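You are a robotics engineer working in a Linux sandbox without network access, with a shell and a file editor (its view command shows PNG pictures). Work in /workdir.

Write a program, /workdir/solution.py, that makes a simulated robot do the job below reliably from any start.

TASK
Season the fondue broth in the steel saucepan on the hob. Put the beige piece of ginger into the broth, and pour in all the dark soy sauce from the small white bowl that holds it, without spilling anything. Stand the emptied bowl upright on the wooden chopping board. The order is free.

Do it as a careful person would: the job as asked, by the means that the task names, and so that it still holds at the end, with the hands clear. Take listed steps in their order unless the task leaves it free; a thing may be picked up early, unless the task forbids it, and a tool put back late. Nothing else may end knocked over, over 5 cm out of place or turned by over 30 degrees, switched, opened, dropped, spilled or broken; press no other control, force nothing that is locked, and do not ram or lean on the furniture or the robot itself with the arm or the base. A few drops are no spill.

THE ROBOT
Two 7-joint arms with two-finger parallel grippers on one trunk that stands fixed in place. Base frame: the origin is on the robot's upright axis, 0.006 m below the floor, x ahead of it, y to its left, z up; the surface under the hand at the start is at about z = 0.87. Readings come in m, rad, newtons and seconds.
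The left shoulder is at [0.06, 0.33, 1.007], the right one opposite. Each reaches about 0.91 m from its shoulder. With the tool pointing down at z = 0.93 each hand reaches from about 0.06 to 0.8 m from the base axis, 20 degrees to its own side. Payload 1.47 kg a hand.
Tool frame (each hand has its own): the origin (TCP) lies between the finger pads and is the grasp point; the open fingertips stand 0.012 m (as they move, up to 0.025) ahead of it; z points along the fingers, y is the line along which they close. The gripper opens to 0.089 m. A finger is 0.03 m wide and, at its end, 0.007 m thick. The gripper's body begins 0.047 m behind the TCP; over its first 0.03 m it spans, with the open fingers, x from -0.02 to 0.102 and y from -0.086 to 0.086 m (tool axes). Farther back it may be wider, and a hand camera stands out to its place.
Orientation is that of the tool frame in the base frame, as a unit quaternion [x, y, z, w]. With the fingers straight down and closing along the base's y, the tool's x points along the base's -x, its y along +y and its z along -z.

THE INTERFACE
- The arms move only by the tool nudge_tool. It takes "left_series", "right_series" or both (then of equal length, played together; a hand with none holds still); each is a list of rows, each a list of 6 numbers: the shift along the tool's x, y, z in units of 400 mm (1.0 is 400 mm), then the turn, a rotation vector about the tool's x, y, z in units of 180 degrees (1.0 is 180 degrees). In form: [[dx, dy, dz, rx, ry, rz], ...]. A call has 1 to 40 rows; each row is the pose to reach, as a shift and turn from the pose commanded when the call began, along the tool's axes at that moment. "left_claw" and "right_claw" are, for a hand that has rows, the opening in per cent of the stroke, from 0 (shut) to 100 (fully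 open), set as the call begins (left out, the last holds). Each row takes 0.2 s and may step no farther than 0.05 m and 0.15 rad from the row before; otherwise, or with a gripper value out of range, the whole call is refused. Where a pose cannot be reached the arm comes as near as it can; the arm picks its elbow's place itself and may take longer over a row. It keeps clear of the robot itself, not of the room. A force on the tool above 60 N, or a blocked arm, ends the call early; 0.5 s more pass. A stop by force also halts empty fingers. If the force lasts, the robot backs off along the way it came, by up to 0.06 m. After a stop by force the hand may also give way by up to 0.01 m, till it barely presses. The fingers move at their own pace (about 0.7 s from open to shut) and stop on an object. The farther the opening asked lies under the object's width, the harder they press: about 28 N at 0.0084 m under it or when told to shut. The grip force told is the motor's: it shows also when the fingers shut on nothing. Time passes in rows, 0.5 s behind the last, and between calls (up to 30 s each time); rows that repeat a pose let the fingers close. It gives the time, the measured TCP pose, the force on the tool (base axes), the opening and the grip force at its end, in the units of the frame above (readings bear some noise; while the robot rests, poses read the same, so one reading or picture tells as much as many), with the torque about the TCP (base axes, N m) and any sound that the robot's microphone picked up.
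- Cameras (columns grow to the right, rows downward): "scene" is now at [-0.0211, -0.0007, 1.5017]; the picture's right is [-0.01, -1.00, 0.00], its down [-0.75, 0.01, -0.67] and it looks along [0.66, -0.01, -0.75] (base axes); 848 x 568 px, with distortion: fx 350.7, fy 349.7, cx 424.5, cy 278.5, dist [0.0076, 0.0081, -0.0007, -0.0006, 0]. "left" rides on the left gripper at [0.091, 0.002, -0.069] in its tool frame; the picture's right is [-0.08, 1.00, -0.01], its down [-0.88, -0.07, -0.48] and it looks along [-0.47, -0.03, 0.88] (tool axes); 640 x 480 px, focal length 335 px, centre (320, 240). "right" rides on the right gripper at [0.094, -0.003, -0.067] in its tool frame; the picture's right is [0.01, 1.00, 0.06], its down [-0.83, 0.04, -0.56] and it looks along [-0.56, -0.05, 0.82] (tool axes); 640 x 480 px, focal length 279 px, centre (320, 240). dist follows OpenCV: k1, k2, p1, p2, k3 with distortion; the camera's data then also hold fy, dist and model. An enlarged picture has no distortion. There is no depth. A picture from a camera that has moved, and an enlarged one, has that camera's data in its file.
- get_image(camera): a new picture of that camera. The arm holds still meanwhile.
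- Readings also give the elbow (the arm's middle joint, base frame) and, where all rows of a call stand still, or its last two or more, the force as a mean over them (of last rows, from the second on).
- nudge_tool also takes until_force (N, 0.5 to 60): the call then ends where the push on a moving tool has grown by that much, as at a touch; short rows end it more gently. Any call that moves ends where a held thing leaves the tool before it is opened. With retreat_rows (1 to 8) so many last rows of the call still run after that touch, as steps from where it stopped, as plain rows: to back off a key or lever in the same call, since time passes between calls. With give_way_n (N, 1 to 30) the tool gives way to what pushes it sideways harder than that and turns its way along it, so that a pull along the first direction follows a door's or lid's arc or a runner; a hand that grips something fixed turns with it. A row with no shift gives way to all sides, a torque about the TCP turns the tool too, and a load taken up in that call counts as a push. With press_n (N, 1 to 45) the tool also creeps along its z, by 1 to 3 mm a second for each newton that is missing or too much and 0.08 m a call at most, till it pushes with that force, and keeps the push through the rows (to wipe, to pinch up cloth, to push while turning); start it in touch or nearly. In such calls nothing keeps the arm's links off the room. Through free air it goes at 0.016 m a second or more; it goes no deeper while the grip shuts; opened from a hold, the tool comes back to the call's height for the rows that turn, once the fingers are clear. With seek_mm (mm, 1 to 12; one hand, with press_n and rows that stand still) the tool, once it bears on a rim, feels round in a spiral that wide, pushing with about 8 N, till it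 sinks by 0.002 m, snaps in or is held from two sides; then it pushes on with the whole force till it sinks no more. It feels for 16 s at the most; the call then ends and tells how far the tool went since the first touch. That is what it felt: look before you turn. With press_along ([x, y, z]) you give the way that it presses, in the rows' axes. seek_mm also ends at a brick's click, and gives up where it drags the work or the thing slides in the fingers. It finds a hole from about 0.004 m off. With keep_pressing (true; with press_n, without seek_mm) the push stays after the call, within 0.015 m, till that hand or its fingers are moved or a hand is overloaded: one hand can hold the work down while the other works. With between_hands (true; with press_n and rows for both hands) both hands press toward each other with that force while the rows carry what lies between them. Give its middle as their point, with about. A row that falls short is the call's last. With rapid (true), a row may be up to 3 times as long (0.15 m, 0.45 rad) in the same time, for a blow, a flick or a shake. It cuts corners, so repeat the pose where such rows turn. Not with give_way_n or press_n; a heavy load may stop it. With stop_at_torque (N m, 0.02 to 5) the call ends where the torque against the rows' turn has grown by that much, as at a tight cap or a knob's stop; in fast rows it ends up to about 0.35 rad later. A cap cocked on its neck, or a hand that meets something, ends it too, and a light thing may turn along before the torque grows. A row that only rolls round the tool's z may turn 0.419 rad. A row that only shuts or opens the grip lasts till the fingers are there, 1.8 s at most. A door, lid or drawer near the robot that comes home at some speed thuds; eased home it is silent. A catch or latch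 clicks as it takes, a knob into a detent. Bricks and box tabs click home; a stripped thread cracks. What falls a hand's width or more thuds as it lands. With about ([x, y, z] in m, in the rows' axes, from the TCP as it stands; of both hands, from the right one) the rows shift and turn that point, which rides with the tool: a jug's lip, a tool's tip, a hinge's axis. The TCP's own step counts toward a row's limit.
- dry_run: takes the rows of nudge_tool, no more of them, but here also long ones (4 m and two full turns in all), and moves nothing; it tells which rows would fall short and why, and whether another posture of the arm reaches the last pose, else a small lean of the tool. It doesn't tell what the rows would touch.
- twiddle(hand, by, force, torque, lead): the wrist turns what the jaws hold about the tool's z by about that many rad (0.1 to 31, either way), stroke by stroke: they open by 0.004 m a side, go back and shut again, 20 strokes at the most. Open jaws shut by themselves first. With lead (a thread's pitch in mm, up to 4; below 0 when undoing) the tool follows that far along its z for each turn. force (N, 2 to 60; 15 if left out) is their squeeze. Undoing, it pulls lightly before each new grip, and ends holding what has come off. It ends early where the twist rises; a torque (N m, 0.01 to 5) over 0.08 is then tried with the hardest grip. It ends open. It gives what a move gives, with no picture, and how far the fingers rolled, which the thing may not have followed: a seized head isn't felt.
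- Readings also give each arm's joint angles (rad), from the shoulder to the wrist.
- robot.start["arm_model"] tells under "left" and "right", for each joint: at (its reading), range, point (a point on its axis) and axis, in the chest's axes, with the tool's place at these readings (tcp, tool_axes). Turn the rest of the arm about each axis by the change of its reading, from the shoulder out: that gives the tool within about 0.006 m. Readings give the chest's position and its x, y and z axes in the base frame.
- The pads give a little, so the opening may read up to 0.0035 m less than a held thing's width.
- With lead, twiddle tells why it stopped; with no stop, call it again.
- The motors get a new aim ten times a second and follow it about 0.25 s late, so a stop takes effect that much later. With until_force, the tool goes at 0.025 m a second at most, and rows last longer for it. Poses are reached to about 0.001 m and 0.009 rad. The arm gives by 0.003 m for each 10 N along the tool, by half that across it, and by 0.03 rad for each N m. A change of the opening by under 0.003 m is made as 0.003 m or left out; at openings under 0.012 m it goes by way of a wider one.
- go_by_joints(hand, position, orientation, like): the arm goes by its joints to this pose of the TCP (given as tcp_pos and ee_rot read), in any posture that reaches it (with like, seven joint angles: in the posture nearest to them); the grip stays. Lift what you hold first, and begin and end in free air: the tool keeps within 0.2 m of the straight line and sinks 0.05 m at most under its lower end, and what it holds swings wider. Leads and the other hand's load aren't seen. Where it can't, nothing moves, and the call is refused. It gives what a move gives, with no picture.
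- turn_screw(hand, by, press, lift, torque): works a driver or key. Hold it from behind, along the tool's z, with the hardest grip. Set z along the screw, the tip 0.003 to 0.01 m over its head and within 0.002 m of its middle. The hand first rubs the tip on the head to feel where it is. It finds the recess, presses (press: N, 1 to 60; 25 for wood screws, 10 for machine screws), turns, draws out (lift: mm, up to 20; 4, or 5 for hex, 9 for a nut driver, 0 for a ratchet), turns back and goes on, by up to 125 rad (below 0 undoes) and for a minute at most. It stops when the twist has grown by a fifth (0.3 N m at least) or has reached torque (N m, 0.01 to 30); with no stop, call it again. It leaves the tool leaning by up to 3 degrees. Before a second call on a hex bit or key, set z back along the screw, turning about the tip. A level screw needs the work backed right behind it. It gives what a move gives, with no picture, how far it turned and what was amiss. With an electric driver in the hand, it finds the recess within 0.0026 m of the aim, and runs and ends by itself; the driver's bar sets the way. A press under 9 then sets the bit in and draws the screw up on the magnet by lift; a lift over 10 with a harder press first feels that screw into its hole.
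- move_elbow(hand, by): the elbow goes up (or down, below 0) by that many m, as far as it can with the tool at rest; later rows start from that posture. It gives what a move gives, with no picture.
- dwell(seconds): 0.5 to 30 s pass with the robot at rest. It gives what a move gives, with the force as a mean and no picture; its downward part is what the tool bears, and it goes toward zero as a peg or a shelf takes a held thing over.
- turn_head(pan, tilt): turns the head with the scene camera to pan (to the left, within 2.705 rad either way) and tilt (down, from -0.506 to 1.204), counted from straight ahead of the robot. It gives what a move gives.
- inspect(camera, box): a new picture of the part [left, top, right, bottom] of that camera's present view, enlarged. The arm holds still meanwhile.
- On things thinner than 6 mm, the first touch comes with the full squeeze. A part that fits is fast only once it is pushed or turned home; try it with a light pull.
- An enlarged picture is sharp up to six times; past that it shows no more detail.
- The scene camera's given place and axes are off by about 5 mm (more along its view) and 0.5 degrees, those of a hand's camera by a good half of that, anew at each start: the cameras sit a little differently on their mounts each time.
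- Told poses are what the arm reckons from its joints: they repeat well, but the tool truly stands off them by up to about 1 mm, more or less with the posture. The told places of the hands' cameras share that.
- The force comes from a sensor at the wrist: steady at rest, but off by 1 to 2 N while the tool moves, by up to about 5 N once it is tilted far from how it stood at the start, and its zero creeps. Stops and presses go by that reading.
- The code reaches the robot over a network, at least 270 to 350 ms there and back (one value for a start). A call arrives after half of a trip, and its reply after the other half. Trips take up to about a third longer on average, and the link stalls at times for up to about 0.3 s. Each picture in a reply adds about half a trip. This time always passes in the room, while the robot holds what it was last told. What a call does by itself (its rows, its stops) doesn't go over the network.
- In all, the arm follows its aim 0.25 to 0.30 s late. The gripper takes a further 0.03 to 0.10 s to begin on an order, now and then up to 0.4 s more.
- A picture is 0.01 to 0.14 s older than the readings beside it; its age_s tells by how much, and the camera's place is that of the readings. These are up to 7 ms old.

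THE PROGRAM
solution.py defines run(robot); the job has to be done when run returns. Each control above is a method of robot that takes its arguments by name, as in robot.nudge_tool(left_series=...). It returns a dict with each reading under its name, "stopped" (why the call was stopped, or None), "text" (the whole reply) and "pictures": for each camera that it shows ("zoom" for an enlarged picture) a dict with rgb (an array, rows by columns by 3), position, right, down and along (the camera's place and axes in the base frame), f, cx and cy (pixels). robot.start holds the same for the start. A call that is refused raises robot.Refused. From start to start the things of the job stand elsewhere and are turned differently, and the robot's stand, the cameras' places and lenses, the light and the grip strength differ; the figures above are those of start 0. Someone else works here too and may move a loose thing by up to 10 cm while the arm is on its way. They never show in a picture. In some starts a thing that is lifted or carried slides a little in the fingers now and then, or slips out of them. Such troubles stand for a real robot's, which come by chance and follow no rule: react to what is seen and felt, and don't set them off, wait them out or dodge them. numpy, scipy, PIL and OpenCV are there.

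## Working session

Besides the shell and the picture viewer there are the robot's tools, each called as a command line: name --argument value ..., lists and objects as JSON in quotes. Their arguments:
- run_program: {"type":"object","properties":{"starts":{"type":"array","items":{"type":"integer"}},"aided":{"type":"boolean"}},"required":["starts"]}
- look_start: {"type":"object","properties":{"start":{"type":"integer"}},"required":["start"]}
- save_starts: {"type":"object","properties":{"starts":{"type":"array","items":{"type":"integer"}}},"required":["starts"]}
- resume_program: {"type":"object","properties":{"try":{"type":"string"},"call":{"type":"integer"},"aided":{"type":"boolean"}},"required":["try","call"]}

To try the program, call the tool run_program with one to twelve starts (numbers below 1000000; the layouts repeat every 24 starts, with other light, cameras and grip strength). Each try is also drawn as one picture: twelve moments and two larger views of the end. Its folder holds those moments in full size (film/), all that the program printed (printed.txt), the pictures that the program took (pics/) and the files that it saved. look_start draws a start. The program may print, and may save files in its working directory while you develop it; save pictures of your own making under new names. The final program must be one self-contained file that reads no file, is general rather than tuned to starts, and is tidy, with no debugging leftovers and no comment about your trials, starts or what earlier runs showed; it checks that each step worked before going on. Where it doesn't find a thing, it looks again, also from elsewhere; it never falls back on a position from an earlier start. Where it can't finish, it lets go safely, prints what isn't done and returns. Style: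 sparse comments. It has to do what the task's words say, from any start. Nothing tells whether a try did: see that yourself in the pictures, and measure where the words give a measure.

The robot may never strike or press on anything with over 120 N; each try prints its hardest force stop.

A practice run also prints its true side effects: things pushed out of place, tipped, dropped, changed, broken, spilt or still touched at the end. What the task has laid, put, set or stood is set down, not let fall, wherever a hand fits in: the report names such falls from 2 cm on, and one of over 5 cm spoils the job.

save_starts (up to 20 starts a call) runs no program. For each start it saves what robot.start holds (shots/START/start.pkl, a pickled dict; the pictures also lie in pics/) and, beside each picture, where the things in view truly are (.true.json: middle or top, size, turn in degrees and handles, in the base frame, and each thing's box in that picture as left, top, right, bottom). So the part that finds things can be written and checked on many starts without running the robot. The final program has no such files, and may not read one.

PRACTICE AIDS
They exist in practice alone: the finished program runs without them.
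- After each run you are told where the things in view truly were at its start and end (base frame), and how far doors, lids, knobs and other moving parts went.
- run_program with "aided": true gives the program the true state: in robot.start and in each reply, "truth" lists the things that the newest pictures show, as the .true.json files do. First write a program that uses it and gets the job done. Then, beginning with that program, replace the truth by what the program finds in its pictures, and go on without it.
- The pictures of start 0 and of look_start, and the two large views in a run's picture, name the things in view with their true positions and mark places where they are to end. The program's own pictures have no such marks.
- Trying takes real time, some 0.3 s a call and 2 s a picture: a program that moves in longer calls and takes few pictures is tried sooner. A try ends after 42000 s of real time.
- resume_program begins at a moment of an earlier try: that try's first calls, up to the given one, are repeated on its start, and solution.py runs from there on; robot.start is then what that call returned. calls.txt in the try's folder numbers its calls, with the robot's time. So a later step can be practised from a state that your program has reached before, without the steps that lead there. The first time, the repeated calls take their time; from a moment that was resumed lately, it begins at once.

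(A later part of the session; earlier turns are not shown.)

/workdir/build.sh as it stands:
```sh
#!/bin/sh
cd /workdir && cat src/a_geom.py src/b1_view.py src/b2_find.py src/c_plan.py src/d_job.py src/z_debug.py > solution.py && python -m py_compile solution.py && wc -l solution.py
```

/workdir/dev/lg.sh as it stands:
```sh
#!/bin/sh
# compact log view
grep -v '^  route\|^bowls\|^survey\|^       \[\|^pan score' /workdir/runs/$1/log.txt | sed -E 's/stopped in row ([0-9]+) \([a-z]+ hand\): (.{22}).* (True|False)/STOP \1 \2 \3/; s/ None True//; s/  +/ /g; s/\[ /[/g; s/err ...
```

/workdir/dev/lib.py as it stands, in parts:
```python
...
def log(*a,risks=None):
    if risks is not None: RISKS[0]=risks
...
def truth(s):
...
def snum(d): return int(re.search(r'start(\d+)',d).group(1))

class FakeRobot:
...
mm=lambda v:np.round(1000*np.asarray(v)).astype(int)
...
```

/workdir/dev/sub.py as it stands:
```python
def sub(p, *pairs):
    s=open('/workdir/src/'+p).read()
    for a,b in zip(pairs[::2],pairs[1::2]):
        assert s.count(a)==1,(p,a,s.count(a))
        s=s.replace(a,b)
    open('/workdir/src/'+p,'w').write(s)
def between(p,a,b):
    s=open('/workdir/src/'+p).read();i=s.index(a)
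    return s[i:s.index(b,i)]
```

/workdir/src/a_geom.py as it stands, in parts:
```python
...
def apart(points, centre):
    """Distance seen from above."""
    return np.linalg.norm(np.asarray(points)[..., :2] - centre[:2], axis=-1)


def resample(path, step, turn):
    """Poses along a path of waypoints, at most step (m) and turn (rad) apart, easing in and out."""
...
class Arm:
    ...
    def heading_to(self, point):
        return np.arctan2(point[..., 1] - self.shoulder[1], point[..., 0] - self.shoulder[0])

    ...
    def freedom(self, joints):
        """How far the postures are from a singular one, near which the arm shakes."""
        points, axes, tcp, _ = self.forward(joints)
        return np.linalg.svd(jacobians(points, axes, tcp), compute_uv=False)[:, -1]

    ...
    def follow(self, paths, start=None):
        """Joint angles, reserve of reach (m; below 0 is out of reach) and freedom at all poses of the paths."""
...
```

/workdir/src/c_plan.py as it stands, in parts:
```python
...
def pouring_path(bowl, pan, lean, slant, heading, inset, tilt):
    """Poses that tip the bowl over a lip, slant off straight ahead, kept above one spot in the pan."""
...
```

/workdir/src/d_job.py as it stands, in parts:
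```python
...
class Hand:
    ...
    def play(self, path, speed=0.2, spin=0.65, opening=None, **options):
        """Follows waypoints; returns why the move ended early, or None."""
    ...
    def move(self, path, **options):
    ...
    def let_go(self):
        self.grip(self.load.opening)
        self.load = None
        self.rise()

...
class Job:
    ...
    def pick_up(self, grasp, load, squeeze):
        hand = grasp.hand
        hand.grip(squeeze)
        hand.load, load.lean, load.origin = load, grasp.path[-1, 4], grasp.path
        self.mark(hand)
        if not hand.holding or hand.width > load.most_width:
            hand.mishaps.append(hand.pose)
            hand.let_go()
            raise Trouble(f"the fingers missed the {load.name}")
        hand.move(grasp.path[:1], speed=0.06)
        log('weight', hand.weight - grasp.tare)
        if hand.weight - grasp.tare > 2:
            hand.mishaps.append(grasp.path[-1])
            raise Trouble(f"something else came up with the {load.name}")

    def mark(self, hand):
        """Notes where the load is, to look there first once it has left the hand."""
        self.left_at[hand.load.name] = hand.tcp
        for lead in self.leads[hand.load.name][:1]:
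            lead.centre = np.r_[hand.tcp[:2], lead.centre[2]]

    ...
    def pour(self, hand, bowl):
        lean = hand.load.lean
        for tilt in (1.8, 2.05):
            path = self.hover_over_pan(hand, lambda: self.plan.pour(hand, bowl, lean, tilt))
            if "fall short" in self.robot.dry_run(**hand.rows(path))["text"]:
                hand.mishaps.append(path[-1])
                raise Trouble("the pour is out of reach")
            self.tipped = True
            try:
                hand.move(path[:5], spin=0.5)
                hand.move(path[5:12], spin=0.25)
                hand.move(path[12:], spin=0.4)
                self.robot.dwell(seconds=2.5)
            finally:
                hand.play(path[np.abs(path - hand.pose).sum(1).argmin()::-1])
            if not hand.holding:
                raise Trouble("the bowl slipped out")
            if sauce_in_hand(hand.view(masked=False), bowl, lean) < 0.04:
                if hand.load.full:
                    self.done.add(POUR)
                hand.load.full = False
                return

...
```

View /workdir/dev/v.png

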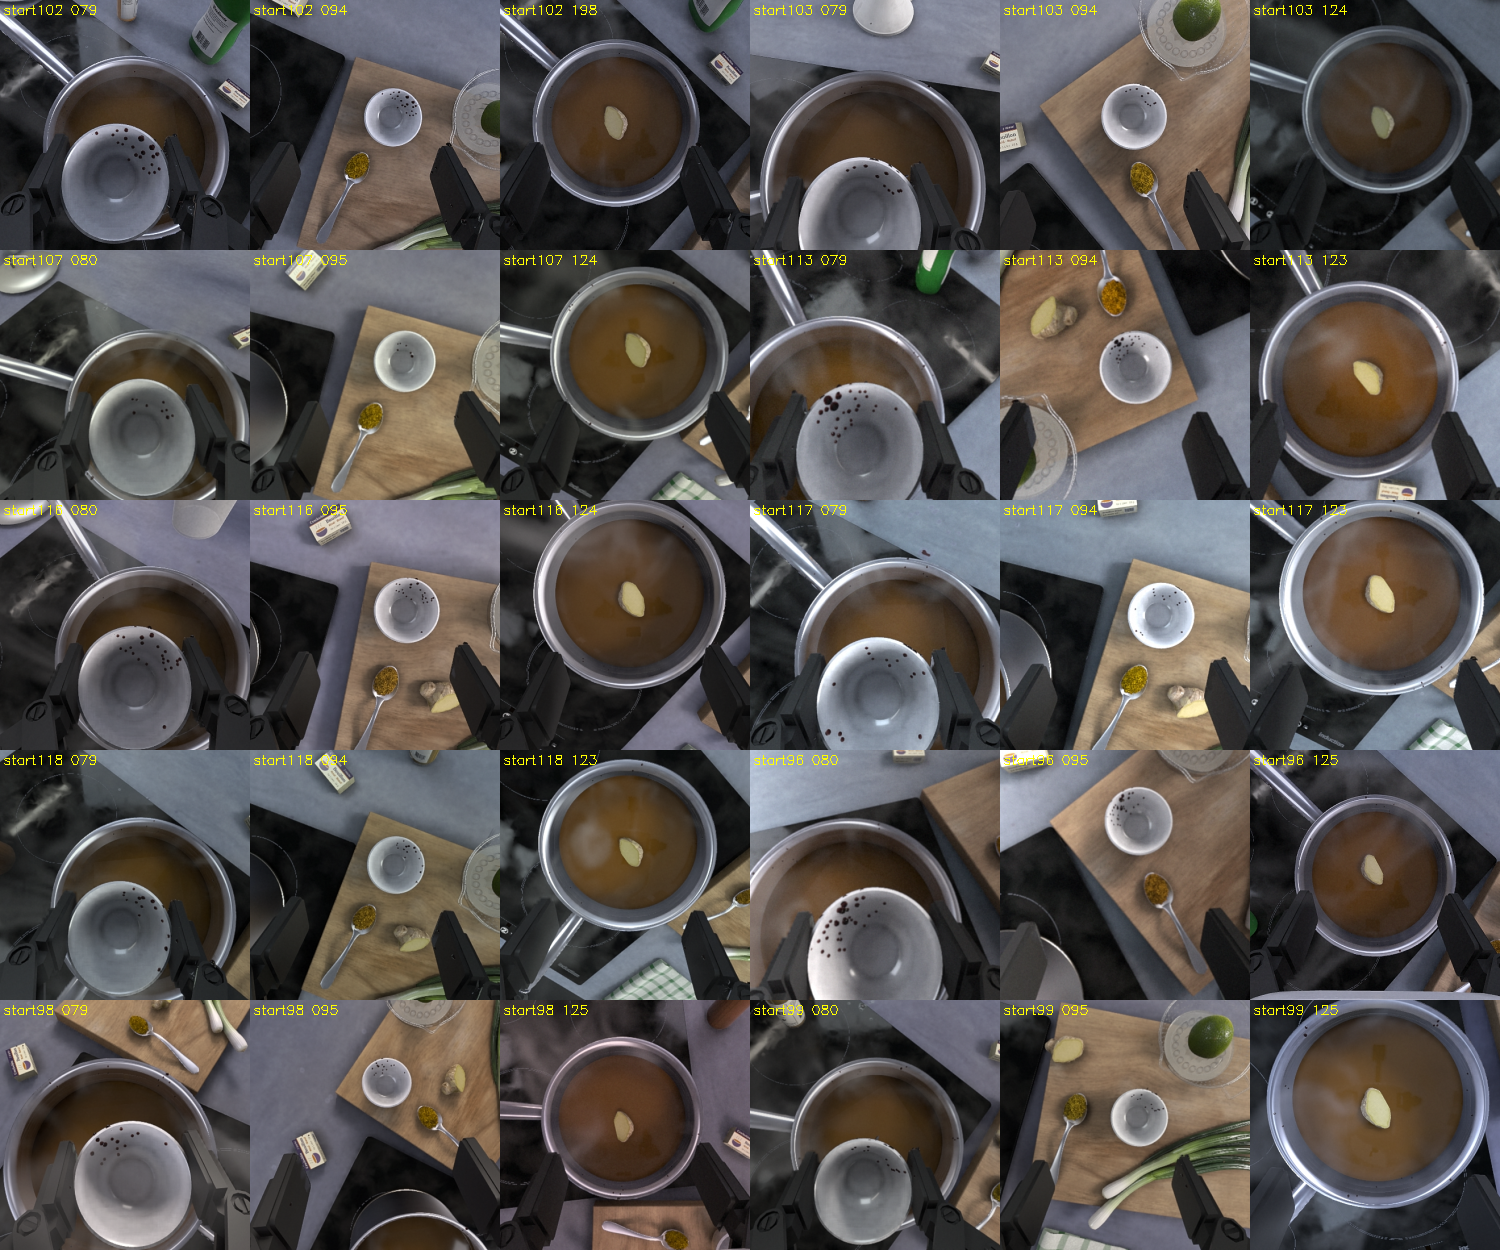

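```bash
cd /workdir/dev; cat mont.py; ls ../runs/015_start117/pics | grep png | tail -18 | tr '\n' ' '; echo; ls ../runs/015_start102/pics | grep png | tail -40 | tr '\n' ' '; cd ..; dev/lg.sh 015_start117 | sed -n '/^weight/,/^in hand/p' | head -20| cut -c1-170; dev/lg.sh 015_start103 | sed -n '/^weight/,/^in hand/p' | head -16| cut -c1-170
```

```text
import cv2,numpy as np,sys
def mont(ims,out,cols=3,w=560,labels=None):
    ims=[cv2.imread(i) if isinstance(i,str) else i for i in ims]
    ims=[cv2.cvtColor(i,cv2.COLOR_GRAY2BGR) if i.ndim==2 else i for i in ims]
    ims=[cv2.resize(i,(w,int(i.shape[0]*w/i.shape[1])),interpolation=cv2.INTER_AREA if i.shape[1]>w else cv2.INTER_CUBIC) for i in ims]
    h=max(i.shape[0] for i in ims)
    ims=[np.pad(i,((0,h-i.shape[0]),(0,0),(0,0))) for i in ims]
    if labels:
        for i,l in zip(ims,labels): cv2.putText(i,str(l),(3,14),0,0.45,(0,255,255),1)
    while len(ims)%cols: ims.append(np.zeros_like(ims[0]))
    cv2.imwrite(out,np.vstack([np.hstack(ims[i:i+cols]) for i in range(0,len(ims),cols)]))
if __name__=='__main__':
    mont(sys.argv[3:],'/workdir/dev/v.png',int(sys.argv[1]),int(sys.argv[2]))
056_right.png 059_right.png 061_right.png 067_right.png 079_right.png 081_right.png 084_right.png 086_right.png 094_right.png 096_right.png 098_right.png 101_right.png 103_right.png 105_right.png 108_right.png 114_right.png 121_right.png 123_right.png 
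081_right.png 084_right.png 086_right.png 094_right.png 096_right.png 098_right.png 101_right.png 103_right.png 105_right.png 108_right.png 117_right.png 119_right.png 122_right.png 125_left.png 127_left.png 130_left.png 132_left.png 134_left.png 136_left.png 138_left.png 140_left.png 144_right.png 146_right.png 148_right.png 150_right.png 152_right.png 155_right.png 157_right.png 159_right.png 163_right.png 165_right.png 167_right.png 169_right.png 175_left.png 177_left.png 180_left.png 183_right.png 189_right.png 196_right.png 198_right.png weight 0.7
 R [0.562 0.053 0.981 0.629 0.8 -0. ] 18 e[0.5 0.739 0.402] w 0.0631 [0.1, -0.3, -1.1] 117.1 q [0.7 0.2 -0. 2.2 -0.2 -0. 0.2] 
pan [0.592 0.056 0.92 0.088] 0.5831554852999173 [0.592 0.056 0.896 0.083]
way 0.29897186448698576 [0.56 0.05 0.981 0.628 0.8 -0. ] [0.588 0.05 0.999 0.628 1.081 2.641]
 R [0.56 0.05 0.981 0.628 0.8 -0. ] 4 e[-0.4 -0.515 -0.673] w 0.0631 [0.2, -0.6, -1.2] 120.1 q [0.7 0.2 -0. 2.2 -0.2 -0. 0.2] 
 R [0.565 0.065 0.956 0.628 0.392 0.595] 14 e[-0.2 0.265 0.423] w 0.0631 [-0.2, -0.7, -1.1] 124.1 q [0.7 0.3 -0. 1.8 -0. 0.6 0.6] 
 R [0.587 0.076 0.956 0.628 0.347 1.657] 25 e[0.8 -0.171 0.239] w 0.0631 [-0.2, -0.4, -0.4] 130.0 q [0.9 0.4 -0.2 1.6 0.1 0.8 1.6] 
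 R [0.594 0.061 0.96 0.628 0.728 2.439] 25 e[-0.4 -0.385 0.027] w 0.0631 [-0.2, -0.3, -1.0] 135.9 q [1. 0.3 -0.3 2. 0.4 0.1 2.2] 
 R [0.588 0.05 0.999 0.628 1.081 2.641] 10 e[-0.1 0.017 -0.512] w 0.0631 [0.4, -0.2, -0.9] 138.8 q [0.2 0.3 0.6 2.2 0.4 -0.5 2.2] 
 R [0.56 0.05 0.981 0.628 0.8 -0. ] 33 e[-0.4 0.185 0.527] w 0.0631 [-0.2, 0.0, -1.4] 149.7 q [0.8 0.2 -0.1 2.2 -0. -0. 0.1] 
in hand [0.001 0. -0.003 0. ] 0.63061845 0.0
weight 0.39999999999999997
 R [0.592 0.056 0.985 0.628 0.18 0. ] 21 e[0.4 0.5 -0.3] w 0.0338 [0.2, -0.4, -0.4] 218.9 q [0.6 0.5 0.1 1.3 -0. 1.1 0. ] 
pan [0.594 0.058 0.919 0.088] 0.6762839808608546 [0.594 0.058 0.887 0.083]
way 0.006480000006447723 [0.594 0.058 0.984 0.628 0.18 0. ] [0.594 0.058 0.924 0.628 0.18 0. ]
 R [0.594 0.058 0.984 0.628 0.18 0. ] 4 e[-0.6 0.2 -0.5] w 0.0338 [-0.1, -0.5, -0.3] 221.7 q [0.6 0.5 0.1 1.3 -0. 1.1 0. ] 
 R [0.594 0.058 0.924 0.628 0.18 0. ] 14 e[-0.1 0.1 0.3] w 0.0338 [-0.1, 0.2, -0.4] 225.6 q [0.6 0.5 0.1 1.5 -0. 0.9 0. ] 
 R [0.594 0.058 0.924 0.628 0.18 0. ] 4 e[-0.1 0.2 0.3] w 0.0483 [-0.2, 0.2, -0.1] 227.2 q [0.6 0.5 0.1 1.5 -0. 0.9 0. ] 
 R [0.594 0.058 0.984 0.628 0.18 0. ] 7 e[0. 0.1 -0.6] w 0.0483 [-0.3, -0.1, -0.6] 229.5 q [0.6 0.5 0.1 1.3 -0.1 1.1 0. ] 
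 R [0.594 0.058 0.984 0.628 0.18 0. ] 4 e[0. -0.3 0.2] w 0.0885 [-0.3, -0.3, -0.4] 231.4 q [0.6 0.5 0.1 1.3 -0.1 1.1 0. ] 
weight 0.9
 L [0.592 0.135 0.992 -0.318 0.8 -0. ] 31 e[0.0 0.393 0.137] w 0.0644 [0.0, -0.3, 0.0] 121.7 q [1.8 -0.2 -1.5 2.3 -1. 0.1 0.9] 
pan [0.625 0.144 0.928 0.088] 0.5349205902644566 [0.625 0.144 0.894 0.083]
way 0.9561169429081019 [0.593 0.152 0.987 0.202 0.8 -0. ] [0.619 0.14 1.007 0.202 1.081 2.641]
 L [0.593 0.152 0.987 0.202 0.8 -0. ] 9 e[-0.3 -0.362 -0.938] w 0.0636 [0.5, 0.0, -0.3] 126.1 q [1.4 -0. -1.1 2.2 -1.1 0.5 1.5] 
 L [0.604 0.164 0.963 0.202 0.392 0.595] 14 e[-0.2 0.337 0.022] w 0.0636 [0.3, -0.1, -0.3] 130.2 q [1.2 0.2 -0.8 2. -0.1 0.7 0. ] 
 L [0.629 0.165 0.963 0.202 0.347 1.657] 25 e[-0.2 -0.973 0.4 ] w 0.0636 [0.0, -0.3, -0.4] 136.1 q [1. 0.3 -0.7 1.9 -0. 0.7 -1.1] 
 L [0.629 0.148 0.968 0.202 0.728 2.439] 25 e[0.5 0.248 0.465] w 0.0636 [0.3, -0.1, -0.1] 142.1 q [1.1 0.2 -0.8 2.1 -0.8 0.4 -1.2] 
 L [0.619 0.14 1.007 0.202 1.081 2.641] 10 e[-0.3 0.032 -0.527] w 0.0636 [0.3, -0.2, 0.0] 145.0 q [1.4 0.1 -1. 2.2 -1.6 0.5 -0.6] 
 L [0.593 0.152 0.987 0.202 0.8 -0. ] 33 e[0.5 0.038 0.062] w 0.0636 [0.0, -0.1, -0.3] 155.8 q [1.6 -0. -1.2 2.2 -1.2 0.5 1.5] 
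in hand [0. 0. -0.004 0.075] 0.54610014 0.0
weight 0.8999999999999999
 R [0.616 0.137 0.993 0.698 0.33 0. ] 30 e[0.6 -0.059 -0.338] w 0.0364 [-0.2, 0.3, -1.2] 232.9 q [0.5 0.7 0.2 1.1 -0.2 1. 0.1] 
pan [0.623 0.145 0.93 0.088] 0.680959974016462 [0.623 0.145 0.9 0.083]
way 0.033780000126685805 [0.614 0.137 0.995 0.7 0.33 0. ] [0.614 0.137 0.938 0.7 0.33 0. ]
 R [0.614 0.137 0.995 0.7 0.33 0. ] 4 e[0.8 -0.816 -0.063] w 0.0364 [0.0, 0.3, -1.3] 235.9 q [0.5 0.7 0.3 1.1 -0.2 1. 0.1] 
```

```bash
cd /workdir/runs; python ../dev/mont.py 3 520 015_start117/pics/{067,079,114}_right.png 015_start102/pics/{108,169,183}_right.png
```

```text
(no output)
```

View /workdir/dev/v.png

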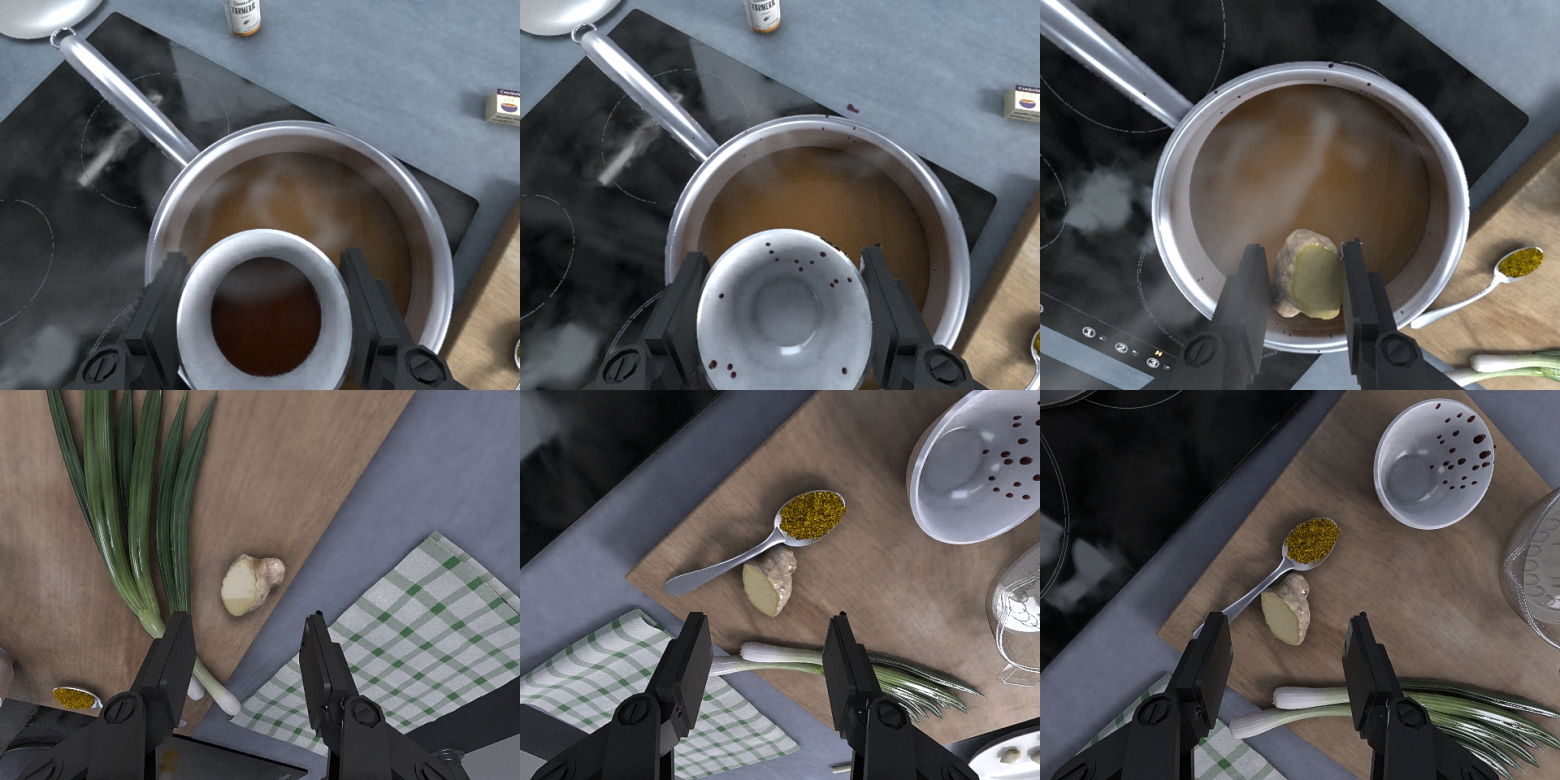

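```bash
cd /workdir/dev; cat > t29.py <<'E'
from lib import *
np.set_printoptions(precision=2)
arr=lambda s:np.array(s.split(),float)
for d in sys.argv[1:]:
    J=Job(FakeRobot(snum(d)));L=open(f'../runs/{d}/log.txt').read().split('\n')
    i=[k for k,l in enumerate(L) if l.startswith('in hand')][0]
    M=[l for l in L[:i] if l.startswith('  move')][-5:]
    P=[arr(re.search(r'\[(.*?)\]',l).group(1)) for l in M];Q=[arr(re.search(r' q \[(.*?)\]',l).group(1)) for l in M]
    h=M[0].split()[1];arm=J.hands[h=='right'].arm
    T=truth(snum(d));pan=Thing(centre=T['pan'][:3],radius=T['pan'][3]-0.003);b=Thing(radius=T['bowl'][3],height=0.034)
    best=None
    for sl in (-0.63,-0.45,0.45,0.63):
        p=pouring_path(b,pan,P[0][4],sl,P[0][3],0,1.8)
        if best is None or abs(p[-1,4:]-P[3][4:]).sum()<abs(best[-1,4:]-P[3][4:]).sum(): best=p;S=sl
    best[:,:3]+=P[0][:3]-best[0,:3]
    R=resample(best,0.04,0.05);q,r,f=arm.follow(np.vstack([[best[0]]*3,R])[None],Q[0])
    q2,r2,f2=arm.follow(resample(best[::-1],0.04,0.13)[None],Q[3])
    print(d,h,P[0][4],S,'r',round(float(apart(P[0],arm.shoulder)),2),'turn',round(P[0][3]-arm.heading_to(P[0]),2),'sig',mm(f[::9]),mm(f.min()),mm(f2.min()),'step',np.abs(np.diff(q2,axis=0)).max().round(2))
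    print('    real',Q[2],Q[3],Q[4],'\n    emu ',q[-1],q2[-1],'line',mm(arm.freedom(np.linspace(Q[2],Q[3],10)).min()))
E
python t29.py $(cd ../runs; ls -d 015_*)
```

```text
015_start102 right 0.592 -0.63 r 0.78 turn -0.03 sig [82 67 26  5  5  5 37 38 40] 0 1 step 0.31
    real [ 1.   0.7 -0.2  1.3  0.3  0.4  1.9] [ 0.9  0.7  0.   1.6  0.5 -0.1  1.9] [ 0.8  0.6 -0.   1.7 -0.2 -0.   0.3] 
    emu  [ 0.78  1.91 -0.06  0.05  0.11  2.65  2.66] [ 0.81  0.72  0.06  1.25 -0.1   0.58  0.1 ] line 56
015_start103 left 0.392 -0.45 r 0.57 turn 0.5 sig [ 75  86  96  99 100 101 103  85  53  27] 13 51 step 0.3
    real [ 1.1  0.2 -0.8  2.1 -0.8  0.4 -1.2] [ 1.4  0.1 -1.   2.2 -1.6  0.5 -0.6] [ 1.6 -0.  -1.2  2.2 -1.2  0.5  1.5] 
    emu  [ 1.71  1.61 -1.84  2.32 -0.82 -0.54 -0.44] [ 1.13  0.17 -0.81  2.03 -0.13  0.66  0.64] line 67
015_start107 right 0.614 -0.63 r 0.67 turn -0.03 sig [ 82 102  97  88  85  89 102  59  35] 14 25 step 0.48
    real [ 1.3  0.5 -0.7  1.6  0.5  0.6  1.9] [ 1.2  0.4 -0.5  1.9  0.9  0.1  1.9] [ 0.8  0.2 -0.   2.1  0.1 -0.3 -0.1] 
    emu  [-0.08  0.71  1.09  2.03  0.46 -0.77  1.59] [ 0.99  0.31 -0.29  1.83  0.15  0.4  -0.07] line 45
015_start113 left 1.05 0.63 r 0.77 turn 0.03 sig [56 65 99 77 59 57 71 87 58] 55 55 step 0.12
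    real [ 0.9  0.8 -0.3  1.2  0.4  0.5  1.8] [ 0.9  0.7 -0.2  1.5  0.6  0.1  1.9] [ 0.8  0.6 -0.1  1.7 -0.1 -0.2  0.2] 
    emu  [ 0.91  0.66 -0.19  1.49  0.63  0.05  1.86] [ 0.81  0.57 -0.1   1.68 -0.14 -0.16  0.19] line 65
015_start116 right 0.522 -0.45 r 0.71 turn -0.03 sig [101  90  69  49  27  29  52  84  70  47] 26 26 step 0.41
    real [ 1.1  0.5 -0.4  1.5  0.3  0.5  2.1] [ 1.   0.4 -0.2  1.8  0.6 -0.   2.1] [ 0.8  0.3 -0.1  2.  -0.2 -0.1  0.2] 
    emu  [ 0.47  0.55  0.45  1.91  0.23 -0.63  2.3 ] [ 1.01  0.46 -0.24  1.55  0.14  0.63 -0.05] line 42
015_start117 right 0.392 -0.45 r 0.64 turn -0.04 sig [111 106  96  88  82  83  91 103  43  66] 37 29 step 0.36
    real [ 1.   0.3 -0.3  2.   0.4  0.1  2.2] [ 0.2  0.3  0.6  2.2  0.4 -0.5  2.2] [ 0.8  0.2 -0.1  2.2 -0.  -0.   0.1] 
    emu  [ 0.24  0.55  0.5   2.18  0.09 -1.    2.4 ] [ 0.84  0.33 -0.19  1.79  0.07  0.63 -0.01] line 31
015_start118 right 0.47 -0.63 r 0.65 turn -0.04 sig [108 108  97  90  88  93 107  56  42  86] 36 29 step 0.36
    real [ 0.7  0.2 -0.2  2.   0.3  0.   2. ] [ 0.1  0.3  0.6  2.2  0.3 -0.5  2.1] [ 0.7  0.1 -0.1  2.1 -0.1  0.1  0.1] 
    emu  [ 0.24  0.45  0.37  2.18  0.09 -0.88  2.32] [ 0.78  0.28 -0.22  1.79  0.07  0.6   0.  ] line 25
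015_start96 left 0.47 0.63 r 0.66 turn 0.04 sig [107 104  93  85  82  87 103  62  38  84] 34 29 step 0.36
    real [ 0.5  0.3 -0.3  2.   0.3  0.1  2. ] [-0.2  0.3  0.5  2.2  0.3 -0.4  2.1] [ 0.4  0.1 -0.1  2.1 -0.1  0.1  0.1] 
    emu  [-0.12  0.47  0.49  2.13  0.13 -0.85  2.23] [ 0.5   0.31 -0.22  1.74  0.07  0.64  0.  ] line 33
015_start98 left 0.522 0.45 r 0.58 turn -0.51 sig [ 81  94 106 107 106 106 108  88  60  77] 59 61 step 0.25
    real [0.2 0.2 0.3 2.  0.6 0.5 1.3] [0.  0.1 0.4 2.1 1.4 0.4 0.8] [-0.2  0.   0.6  2.2  1.4  0.5 -1.8] 
    emu  [-0.15  0.14  0.53  2.17  2.04  0.71  0.27] [-0.02  0.14  0.51  2.07  0.4   0.54 -0.87] line 68
015_start99 right 0.28 -0.45 r 0.69 turn -0.04 sig [78 68 50 21  0  0 35 38 40 41  5] 0 0 step 0.53
    real [ 1.   0.4 -0.3  1.8  0.5  0.1  2.1] [ 0.2  0.4  0.7  2.   0.5 -0.5  2. ] [ 0.8  0.3 -0.1  1.8  0.   0.4  0. ] 
    emu  [0.59 1.95 0.31 0.42 0.83 3.01 2.95] [ 0.66  1.66 -0.14  0.05  0.18  2.38  0.16] line 36
```

```bash
cd /workdir/dev; sed -i "s/startswith('  move')\]\[-5:\]/startswith('  move')][-6:];del M[1]/" t29.py; python t29.py $(cd ../runs; ls -d 015_* 012_*)
```

```text
012_start73 right 0.8 0.63 r 0.74 turn 0.03 sig [72 91 89 73 63 69 86 73 31] 31 26 step 0.32
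    real [ 0.3  0.7  0.4  1.5 -0.7  0.2 -1.7] [ 1.   0.7 -0.6  1.7 -0.8 -0.4 -1.5] [ 0.4  0.5  0.2  1.7 -0.2  0.2  0.1] 
    emu  [ 0.94  0.65 -0.57  1.68 -0.72 -0.41 -1.53] [ 0.4   0.5   0.21  1.68 -0.24  0.18  0.14] line 40
012_start78 left 0.8 -0.45 r 0.53 turn -0.03 sig [ 24  38  77 100 111 110  95  62  12  34] 2 2 step 0.12
    real [ 0.1 -0.  -0.   2.4  0.   0.  -2.5] [ 0.1 -0.  -0.   2.6  0.  -0.5 -2.6] [ 0.2 -0.2 -0.1  2.5  0.2 -0.  -0.2] 
    emu  [ 0.18 -0.02 -0.04  2.59  0.03 -0.5  -2.66] [ 0.19 -0.15 -0.07  2.53  0.17 -0.04 -0.18] line 3
012_start80 right 0.8 0.45 r 0.66 turn 0.02 sig [ 40  63 106  98  90  88  93 106  56  30] 19 20 step 0.45
    real [ 0.2  0.4  0.5  1.8 -0.5  0.2 -2. ] [ 1.1  0.4 -0.7  2.  -0.7 -0.4 -1.8] [ 0.4  0.2  0.2  2.1 -0.1  0.1  0.1] 
    emu  [ 1.17  0.41 -0.74  2.02 -0.75 -0.42 -1.77] [ 0.4   0.23  0.22  2.05 -0.13  0.07  0.07] line 33
012_start83 left 0.8 0.45 r 0.55 turn 0.03 sig [ 26  47  85 105 110 108  99  70  22  24] 2 2 step 0.12
    real [ 0.7  0.  -0.4  2.3 -0.   0.1  2.5] [ 0.7 -0.  -0.4  2.5  0.  -0.4  2.6] [ 0.5 -0.1 -0.2  2.4 -0.3  0.   0.3] 
    emu  [ 0.68 -0.03 -0.31  2.5   0.   -0.42  2.63] [ 0.55 -0.14 -0.18  2.44 -0.29  0.04  0.27] line 3
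012_start84 right 0.8 -0.45 r 0.68 turn -0.02 sig [ 44  74 103  89  79  77  84 100  64  33] 33 30 step 0.21
    real [ 0.9  0.4 -0.3  1.8  0.3  0.3  2.2] [ 0.4  0.3  0.3  2.   0.5 -0.3  2.1] [ 0.6  0.2  0.   1.9 -0.1  0.2  0.1] 
    emu  [ 0.43  0.34  0.26  1.99  0.4  -0.28  2.22] [ 0.64  0.25 -0.02  1.95 -0.07  0.14  0.08] line 30
012_start87 left 0.8 0.45 r 0.57 turn 0.03 sig [ 30  50  91 116 114 113 110  79  28  21] 3 3 step 0.12
    real [ 0.4  0.1 -0.1  2.2  0.   0.1  2.4] [ 0.4  0.  -0.1  2.4 -0.  -0.4  2.7] [ 0.2 -0.1  0.1  2.4 -0.1  0.1  0.1] 
    emu  [ 0.32  0.01 -0.04  2.43 -0.03 -0.38  2.66] [ 0.17 -0.09  0.14  2.37 -0.07  0.06  0.09] line 6
012_start88 right 0.95 -0.45 r 0.69 turn 0.25 sig [ 61  71 102  95  85  81  85  96  78  59] 59 53 step 0.12
    real [0.5 0.5 0.2 1.6 0.1 0.4 1.9] [ 0.1  0.5  0.7  1.8  0.5 -0.1  1.7] [-0.1  0.5  0.8  2.  -0.2 -0.1 -0.2] 
    emu  [ 0.08  0.54  0.7   1.85  0.44 -0.06  1.75] [-0.07  0.51  0.77  1.98 -0.26 -0.12 -0.2 ] line 51
012_start89 right 0.8 -0.45 r 0.59 turn -0.03 sig [ 27  49  93 114 108 107 109  82  33  24] 13 12 step 0.58
    real [ 0.5  0.2 -0.3  2.1  0.1  0.1  2.4] [-0.5  0.2  0.8  2.3  0.3 -0.4  2.3] [ 0.5  0.  -0.3  2.3 -0.1  0.1  0.1] 
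    emu  [-0.2   0.12  0.45  2.34  0.15 -0.39  2.47] [ 0.46  0.01 -0.24  2.28 -0.13  0.06  0.14] line 24
012_start90 left 0.65 0.45 r 0.59 turn 0.03 sig [ 59  78 111 109 105 105 111  82  27  34] 14 14 step 0.14
    real [ 0.5  0.1 -0.1  2.2  0.1 -0.1  2.5] [ 0.3  0.1  0.   2.4  0.  -0.6  2.7] [ 0.3  0.   0.1  2.2 -0.1  0.3  0.1] 
    emu  [ 0.27  0.13  0.12  2.39  0.01 -0.59  2.65] [ 0.11  0.01  0.31  2.19 -0.06  0.3   0.08] line 12
012_start93 right 0.8 -0.45 r 0.63 turn -0.02 sig [ 28  50  94 109 103 101 105  89  42  42] 28 28 step 0.29
    real [ 0.9  0.3 -0.2  2.   0.3  0.1  2.2] [ 0.2  0.3  0.5  2.2  0.3 -0.4  2.2] [ 0.7  0.2 -0.1  2.2 -0.1 -0.   0.1] 
    emu  [ 0.25  0.31  0.47  2.2   0.31 -0.45  2.27] [ 0.73  0.18 -0.09  2.17 -0.08 -0.01  0.1 ] line 33
015_start102 right 0.95 -0.63 r 0.77 turn -0.03 sig [60 75 92 71 57 59 77 82 50] 50 52 step 0.11
    real [ 1.   0.7 -0.2  1.3  0.3  0.4  1.9] [ 0.9  0.7  0.   1.6  0.5 -0.1  1.9] [ 0.8  0.6 -0.   1.7 -0.2 -0.   0.3] 
    emu  [ 0.84  0.67  0.05  1.55  0.54 -0.14  1.88] [ 0.84  0.59 -0.03  1.65 -0.25 -0.04  0.26] line 56
015_start103 left 0.8 -0.45 r 0.56 turn 0.52 sig [65 57 68 83 91 95 92 78 61 74] 57 39 step 0.23
    real [ 1.1  0.2 -0.8  2.1 -0.8  0.4 -1.2] [ 1.4  0.1 -1.   2.2 -1.6  0.5 -0.6] [ 1.6 -0.  -1.2  2.2 -1.2  0.5  1.5] 
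    emu  [ 1.36  0.08 -0.94  2.18 -1.66  0.51 -0.59] [ 1.71 -0.04 -1.31  2.23 -1.16  0.5   1.53] line 67
015_start107 right 1.05 -0.45 r 0.66 turn -0.02 sig [ 30  31  71 104  94  89  91 101  74] 30 29 step 0.13
    real [ 1.3  0.5 -0.7  1.6  0.5  0.6  1.9] [ 1.2  0.4 -0.5  1.9  0.9  0.1  1.9] [ 0.8  0.2 -0.   2.1  0.1 -0.3 -0.1] 
    emu  [ 1.15  0.34 -0.42  1.91  0.74  0.07  1.95] [ 0.73  0.25  0.03  2.14  0.2  -0.3  -0.16] line 45
015_start113 left 1.05 0.63 r 0.77 turn 0.03 sig [56 65 98 78 60 58 72 87 57] 56 56 step 0.12
    real [ 0.9  0.8 -0.3  1.2  0.4  0.5  1.8] [ 0.9  0.7 -0.2  1.5  0.6  0.1  1.9] [ 0.8  0.6 -0.1  1.7 -0.1 -0.2  0.2] 
    emu  [ 0.91  0.66 -0.18  1.49  0.63  0.05  1.85] [ 0.81  0.57 -0.1   1.69 -0.14 -0.16  0.19] line 65
015_start116 right 0.95 -0.45 r 0.7 turn -0.02 sig [ 35  54 101  89  76  70  75  90  81  41] 35 37 step 0.12
    real [ 1.1  0.5 -0.4  1.5  0.3  0.5  2.1] [ 1.   0.4 -0.2  1.8  0.6 -0.   2.1] [ 0.8  0.3 -0.1  2.  -0.2 -0.1  0.2] 
    emu  [ 0.97  0.4  -0.14  1.82  0.56 -0.03  2.11] [ 0.86  0.31 -0.07  1.95 -0.12 -0.08  0.14] line 42
015_start117 right 0.8 -0.45 r 0.63 turn -0.02 sig [ 27  49  93 110 104 102 106  87  41  42] 27 26 step 0.34
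    real [ 1.   0.3 -0.3  2.   0.4  0.1  2.2] [ 0.2  0.3  0.6  2.2  0.4 -0.5  2.2] [ 0.8  0.2 -0.1  2.2 -0.  -0.   0.1] 
    emu  [ 0.21  0.31  0.52  2.21  0.33 -0.46  2.25] [ 0.77  0.17 -0.13  2.19 -0.03 -0.02  0.06] line 31
015_start118 right 0.8 -0.63 r 0.63 turn -0.03 sig [ 35  54  89 110 107 105  79  38  33] 25 23 step 0.32
    real [ 0.7  0.2 -0.2  2.   0.3  0.   2. ] [ 0.1  0.3  0.6  2.2  0.3 -0.5  2.1] [ 0.7  0.1 -0.1  2.1 -0.1  0.1  0.1] 
    emu  [ 0.17  0.25  0.43  2.22  0.2  -0.47  2.21] [ 0.72  0.12 -0.17  2.14 -0.05  0.09  0.09] line 25
015_start96 left 0.8 0.63 r 0.64 turn 0.03 sig [ 36  58  93 108 104 106  84  42  31] 25 23 step 0.27
    real [ 0.5  0.3 -0.3  2.   0.3  0.1  2. ] [-0.2  0.3  0.5  2.2  0.3 -0.4  2.1] [ 0.4  0.1 -0.1  2.1 -0.1  0.1  0.1] 
    emu  [-0.12  0.26  0.47  2.18  0.26 -0.45  2.14] [ 0.43  0.13 -0.14  2.09 -0.06  0.12  0.09] line 33
015_start98 left 0.95 0.45 r 0.58 turn -0.52 sig [ 75  68  77  93 102 105 102  90  71  72] 68 68 step 0.24
    real [0.2 0.2 0.3 2.  0.6 0.5 1.3] [0.  0.1 0.4 2.1 1.4 0.4 0.8] [-0.2  0.   0.6  2.2  1.4  0.5 -1.8] 
    emu  [-0.01  0.13  0.45  2.1   1.39  0.44  0.8 ] [-0.2   0.03  0.64  2.2   1.45  0.47 -1.83] line 68
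015_start99 right 0.65 -0.45 r 0.67 turn -0.02 sig [ 79 102  94  81  72  71  80  99  59  37] 29 25 step 0.47
    real [ 1.   0.4 -0.3  1.8  0.5  0.1  2.1] [ 0.2  0.4  0.7  2.   0.5 -0.5  2. ] [ 0.8  0.3 -0.1  1.8  0.   0.4  0. ] 
    emu  [ 0.22  0.43  0.64  2.03  0.4  -0.52  2.12] [ 0.9   0.28 -0.2   1.84  0.08  0.38 -0.03] line 36
```

```bash
cd /workdir/dev; python - <<'E'
from sub import *
sub('d_job.py','''                hand.move(path[5:12], spin=0.25)
                hand.move(path[12:], spin=0.4)
''','''                hand.move(path[5:12], spin=0.25)
                hand.move(path[12:], spin=0.2)
''',
'hand.play(path[np.abs(path - hand.pose).sum(1).argmin()::-1])','hand.play(path[np.abs(path - hand.pose).sum(1).argmin()::-1], spin=0.3)',
'''                self.left_at[hand.load.name] = hand.tcp
                hand.let_go()''','''                self.mark(hand)
                hand.let_go()''')
E
cd ..; ./build.sh; cat dev/force.py >> solution.py
```

```text
1246 solution.py
```

run_program --starts '[6,117,13,103]'

```text
start 6: the program ran to its end; ended at 724 s after 327 calls; force stops 0; side effects: none; picture: runs/016_start6/film.png
truly, at the start (base frame, m): ginger piece middle [0.596, -0.191, 0.867], turned 74.0 degrees; saucepan middle [0.602, 0.35, 0.89], turned 97.0 degrees; small sauce bowl middle [0.747, 0.025, 0.874], turned -94.0 degrees; chopping board top [0.686, -0.131, 0.857], turned -78.0 degrees; lid middle [0.426, 0.352, 0.929], turned -14.0 degrees
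truly, at the end (base frame, m): ginger piece middle [0.647, -0.268, 0.868], turned -9.0 degrees; saucepan middle [0.602, 0.35, 0.89], turned 97.0 degrees; small sauce bowl middle [0.669, -0.056, 0.874], turned -66.0 degrees; chopping board top [0.686, -0.131, 0.857], turned -78.0 degrees; lid middle [0.426, 0.352, 0.929], turned -14.0 degrees; curry jar middle [0.426, 0.352, 0.888], turned -14.0 degrees; minus key middle [0.295, 0.411, 0.841], slid to -0.0 (shut 0.0, open 0.001); power key middle [0.291, 0.452, 0.841], slid to -0.0 (shut 0.0, open 0.001); plus key middle [0.298, 0.369, 0.841], slid to -0.0 (shut 0.0, open 0.001)
truly, parts that move: minus key slides from 0 (shut) to 1 (open) mm: -0 at the start, -0 to -0 on the way, -0 at the end; power key slides from 0 (shut) to 1 (open) mm: -0 at the start, -0 to -0 on the way, -0 at the end; plus key slides from 0 (shut) to 1 (open) mm: -0 at the start, -0 to -0 on the way, -0 at the end; spring onion leaf turns from -70 (shut) to 70 (open) degrees: -0 at the start, -0 to -0 on the way, -0 at the end; spring onion leaf turns from -70 (shut) to 70 (open) degrees: 0 at the start, 0 to 0.1 on the way, 0.1 at the end; spring onion leaf turns from -70 (shut) to 70 (open) degrees: -0 at the start, -0 to -0 on the way, -0 at the end; spring onion leaf turns from -70 (shut) to 70 (open) degrees: 0 at the start, -1 to 0 on the way, 0 at the end; spring onion leaf turns from -70 (shut) to 70 (open) degrees: -0 at the start, -0 to -0 on the way, -0 at the end
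A step failed: the bowl isn't where it was expected
A step failed: the bowl may have moved
A step failed: the bowl isn't where it was expected
A step failed: the ginger isn't where it was expected
A step failed: the ginger may have moved
A step failed: the ginger isn't where it was expected
A step failed: the ginger isn't where it was expected
A step failed: the ginger isn't seen
A step failed: the ginger isn't where it was expected
A step failed: the ginger isn't where it was expected
A step failed: the ginger isn't seen
Done: pour in the soy sauce
Done: stand the bowl on the board
Not done: put the ginger into the broth

start 117: the program ran to its end; ended at 471 s after 191 calls; force stops 0; side effects: none; picture: runs/016_start117/film.png
truly, at the start (base frame, m): ginger piece middle [0.637, -0.188, 0.858], turned -93.0 degrees; saucepan middle [0.608, 0.147, 0.881], turned 81.0 degrees; small sauce bowl middle [0.744, -0.122, 0.865], turned -58.0 degrees; chopping board top [0.641, -0.274, 0.848], turned -93.0 degrees; three zone key middle [0.312, 0.093, 0.832], slid to -0.0 (shut 0.0, open 0.001); two zone key middle [0.312, 0.133, 0.832], slid to -0.0 (shut 0.0, open 0.001); four zone key middle [0.313, 0.053, 0.832], slid to -0.0 (shut 0.0, open 0.001); one zone key middle [0.311, 0.173, 0.832], slid to -0.0 (shut 0.0, open 0.001)
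truly, at the end (base frame, m): ginger piece middle [0.596, 0.06, 0.887], turned -156.0 degrees; saucepan middle [0.608, 0.147, 0.881], turned 81.0 degrees; small sauce bowl middle [0.722, -0.142, 0.865], turned -60.0 degrees; chopping board top [0.641, -0.274, 0.848], turned -93.0 degrees
truly, parts that move: three zone key slides from 0 (shut) to 1 (open) mm: -0 at the start, -0 to -0 on the way, -0 at the end; two zone key slides from 0 (shut) to 1 (open) mm: -0 at the start, -0 to -0 on the way, -0 at the end; four zone key slides from 0 (shut) to 1 (open) mm: -0 at the start, -0 to -0 on the way, -0 at the end; one zone key slides from 0 (shut) to 1 (open) mm: -0 at the start, -0 to -0 on the way, -0 at the end; spring onion leaf turns from -70 (shut) to 70 (open) degrees: -0 at the start, -0 to -0 on the way, -0 at the end; stock box lid turns from 0 (shut) to 150 (open) degrees: -0 at the start, -0 to -0 on the way, -0 at the end; spring onion leaf turns from -70 (shut) to 70 (open) degrees: -0 at the start, -0 to -0 on the way, 0 at the end; spring onion leaf turns from -70 (shut) to 70 (open) degrees: -0 at the start, -0 to -0 on the way, -0 at the end
A step failed: the bowl isn't where it was expected
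A step failed: the bowl may have moved
A step failed: the bowl isn't where it was expected
A step failed: the ginger isn't where it was expected
A step failed: the ginger may have moved
A step failed: the ginger isn't where it was expected
Done: pour in the soy sauce
Done: stand the bowl on the board
Done: put the ginger into the broth

start 13: the program ran to its end; ended at 656 s after 238 calls; force stops 0; side effects: none; picture: runs/016_start13/film.png
truly, at the start (base frame, m): ginger piece middle [0.63, 0.136, 0.868], turned 82.0 degrees; saucepan middle [0.797, -0.224, 0.892], turned -36.0 degrees; small sauce bowl middle [0.514, 0.08, 0.875], turned -153.0 degrees; chopping board top [0.633, 0.223, 0.858], turned 82.0 degrees; lime half middle [0.529, 0.234, 0.899], turned 82.0 degrees; glass citrus juicer middle [0.536, 0.238, 0.882], turned -57.0 degrees; stock box lid middle [0.507, -0.061, 0.851], turned to -0.0 degrees (shut 0.0, open 150.0); stock cube box middle [0.505, -0.061, 0.844], turned 113.0 degrees; oak chopping board middle [0.633, 0.223, 0.848], turned 82.0 degrees; spring onion leaf middle [0.65, 0.248, 0.862], turned to 0.0 degrees (shut -70.0, open 70.0); teaspoon middle [0.663, 0.059, 0.865], turned 163.0 degrees; spring onion leaf middle [0.654, 0.273, 0.867], turned to -0.0 degrees (shut -70.0, open 70.0)
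truly, at the end (base frame, m): ginger piece middle [0.728, -0.171, 0.898], turned 165.0 degrees; saucepan middle [0.797, -0.224, 0.892], turned -36.0 degrees; small sauce bowl middle [0.679, 0.1, 0.875], turned 146.0 degrees; chopping board top [0.633, 0.223, 0.858], turned 82.0 degrees; fragrant rice box middle [0.513, -0.301, 0.917], turned -3.0 degrees
truly, parts that move: stock box lid turns from 0 (shut) to 150 (open) degrees: -0 at the start, -0 to -0 on the way, -0 at the end; spring onion leaf turns from -70 (shut) to 70 (open) degrees: 0 at the start, 0 to 0 on the way, 0 at the end; spring onion leaf turns from -70 (shut) to 70 (open) degrees: -0 at the start, -0 to -0 on the way, -0 at the end; spring onion leaf turns from -70 (shut) to 70 (open) degrees: -0 at the start, -0 to -0 on the way, -0 at the end; spring onion leaf turns from -70 (shut) to 70 (open) degrees: -0 at the start, -0 to -0 on the way, -0 at the end; spring onion leaf turns from -70 (shut) to 70 (open) degrees: 0 at the start, 0 to 0 on the way, 0 at the end; spring onion leaf turns from -70 (shut) to 70 (open) degrees: 0 at the start, 0 to 0 on the way, 0 at the end; one zone key slides from 0 (shut) to 1 (open) mm: -0 at the start, -0 to -0 on the way, -0 at the end
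A step failed: the bowl isn't where it was expected
A step failed: the bowl may have moved
A step failed: the bowl isn't where it was expected
A step failed: the bowl slipped out
A step failed: the ginger isn't where it was expected
A step failed: the ginger may have moved
A step failed: the ginger isn't where it was expected
Done: pour in the soy sauce
Done: stand the bowl on the board
Done: put the ginger into the broth

start 103: the program ran to its end; ended at 551 s after 212 calls; force stops 0; side effects: none; picture: runs/016_start103/film.png
truly, at the start (base frame, m): ginger piece middle [0.547, -0.334, 0.871], turned 99.0 degrees; saucepan middle [0.591, 0.23, 0.893], turned 111.0 degrees; small sauce bowl middle [0.715, -0.175, 0.877], turned -95.0 degrees; chopping board top [0.644, -0.274, 0.86], turned -95.0 degrees; four zone key middle [0.332, 0.1, 0.844], slid to -0.0 (shut 0.0, open 0.001); three zone key middle [0.334, 0.14, 0.844], slid to -0.0 (shut 0.0, open 0.001); two zone key middle [0.335, 0.18, 0.844], slid to -0.0 (shut 0.0, open 0.001); one zone key middle [0.337, 0.22, 0.844], slid to -0.0 (shut 0.0, open 0.001); tea towel middle [0.358, -0.244, 0.842], its own corners [[0.245, -0.383, 0.841], [0.249, -0.383, 0.842], [0.249, -0.376, 0.844], [0.249, -0.372, 0.846]], 26% lying open
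truly, at the end (base frame, m): ginger piece middle [0.625, 0.134, 0.9], turned -137.0 degrees; saucepan middle [0.591, 0.23, 0.893], turned 111.0 degrees; small sauce bowl middle [0.727, -0.154, 0.877], turned -59.0 degrees; chopping board top [0.644, -0.274, 0.86], turned -95.0 degrees; power key middle [0.344, 0.361, 0.844], slid to -0.0 (shut 0.0, open 0.001); minus key middle [0.342, 0.321, 0.844], slid to -0.0 (shut 0.0, open 0.001)
truly, parts that move: four zone key slides from 0 (shut) to 1 (open) mm: -0 at the start, -0 to -0 on the way, -0 at the end; three zone key slides from 0 (shut) to 1 (open) mm: -0 at the start, -0 to -0 on the way, -0 at the end; two zone key slides from 0 (shut) to 1 (open) mm: -0 at the start, -0 to -0 on the way, -0 at the end; one zone key slides from 0 (shut) to 1 (open) mm: -0 at the start, -0 to -0 on the way, -0 at the end; power key slides from 0 (shut) to 1 (open) mm: -0 at the start, -0 to -0 on the way, -0 at the end; minus key slides from 0 (shut) to 1 (open) mm: -0 at the start, -0 to -0 on the way, -0 at the end; spring onion leaf turns from -70 (shut) to 70 (open) degrees: 0 at the start, 0 to 0 on the way, 0 at the end; spring onion leaf turns from -70 (shut) to 70 (open) degrees: 0 at the start, 0 to 0 on the way, 0 at the end
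A step failed: the bowl isn't where it was expected
A step failed: the bowl may have moved
A step failed: the bowl isn't where it was expected
A step failed: there is no free spot for the bowl
A step failed: the ginger isn't where it was expected
A step failed: the ginger may have moved
A step failed: the ginger isn't where it was expected
Done: pour in the soy sauce
Done: stand the bowl on the board
Done: put the ginger into the broth
```

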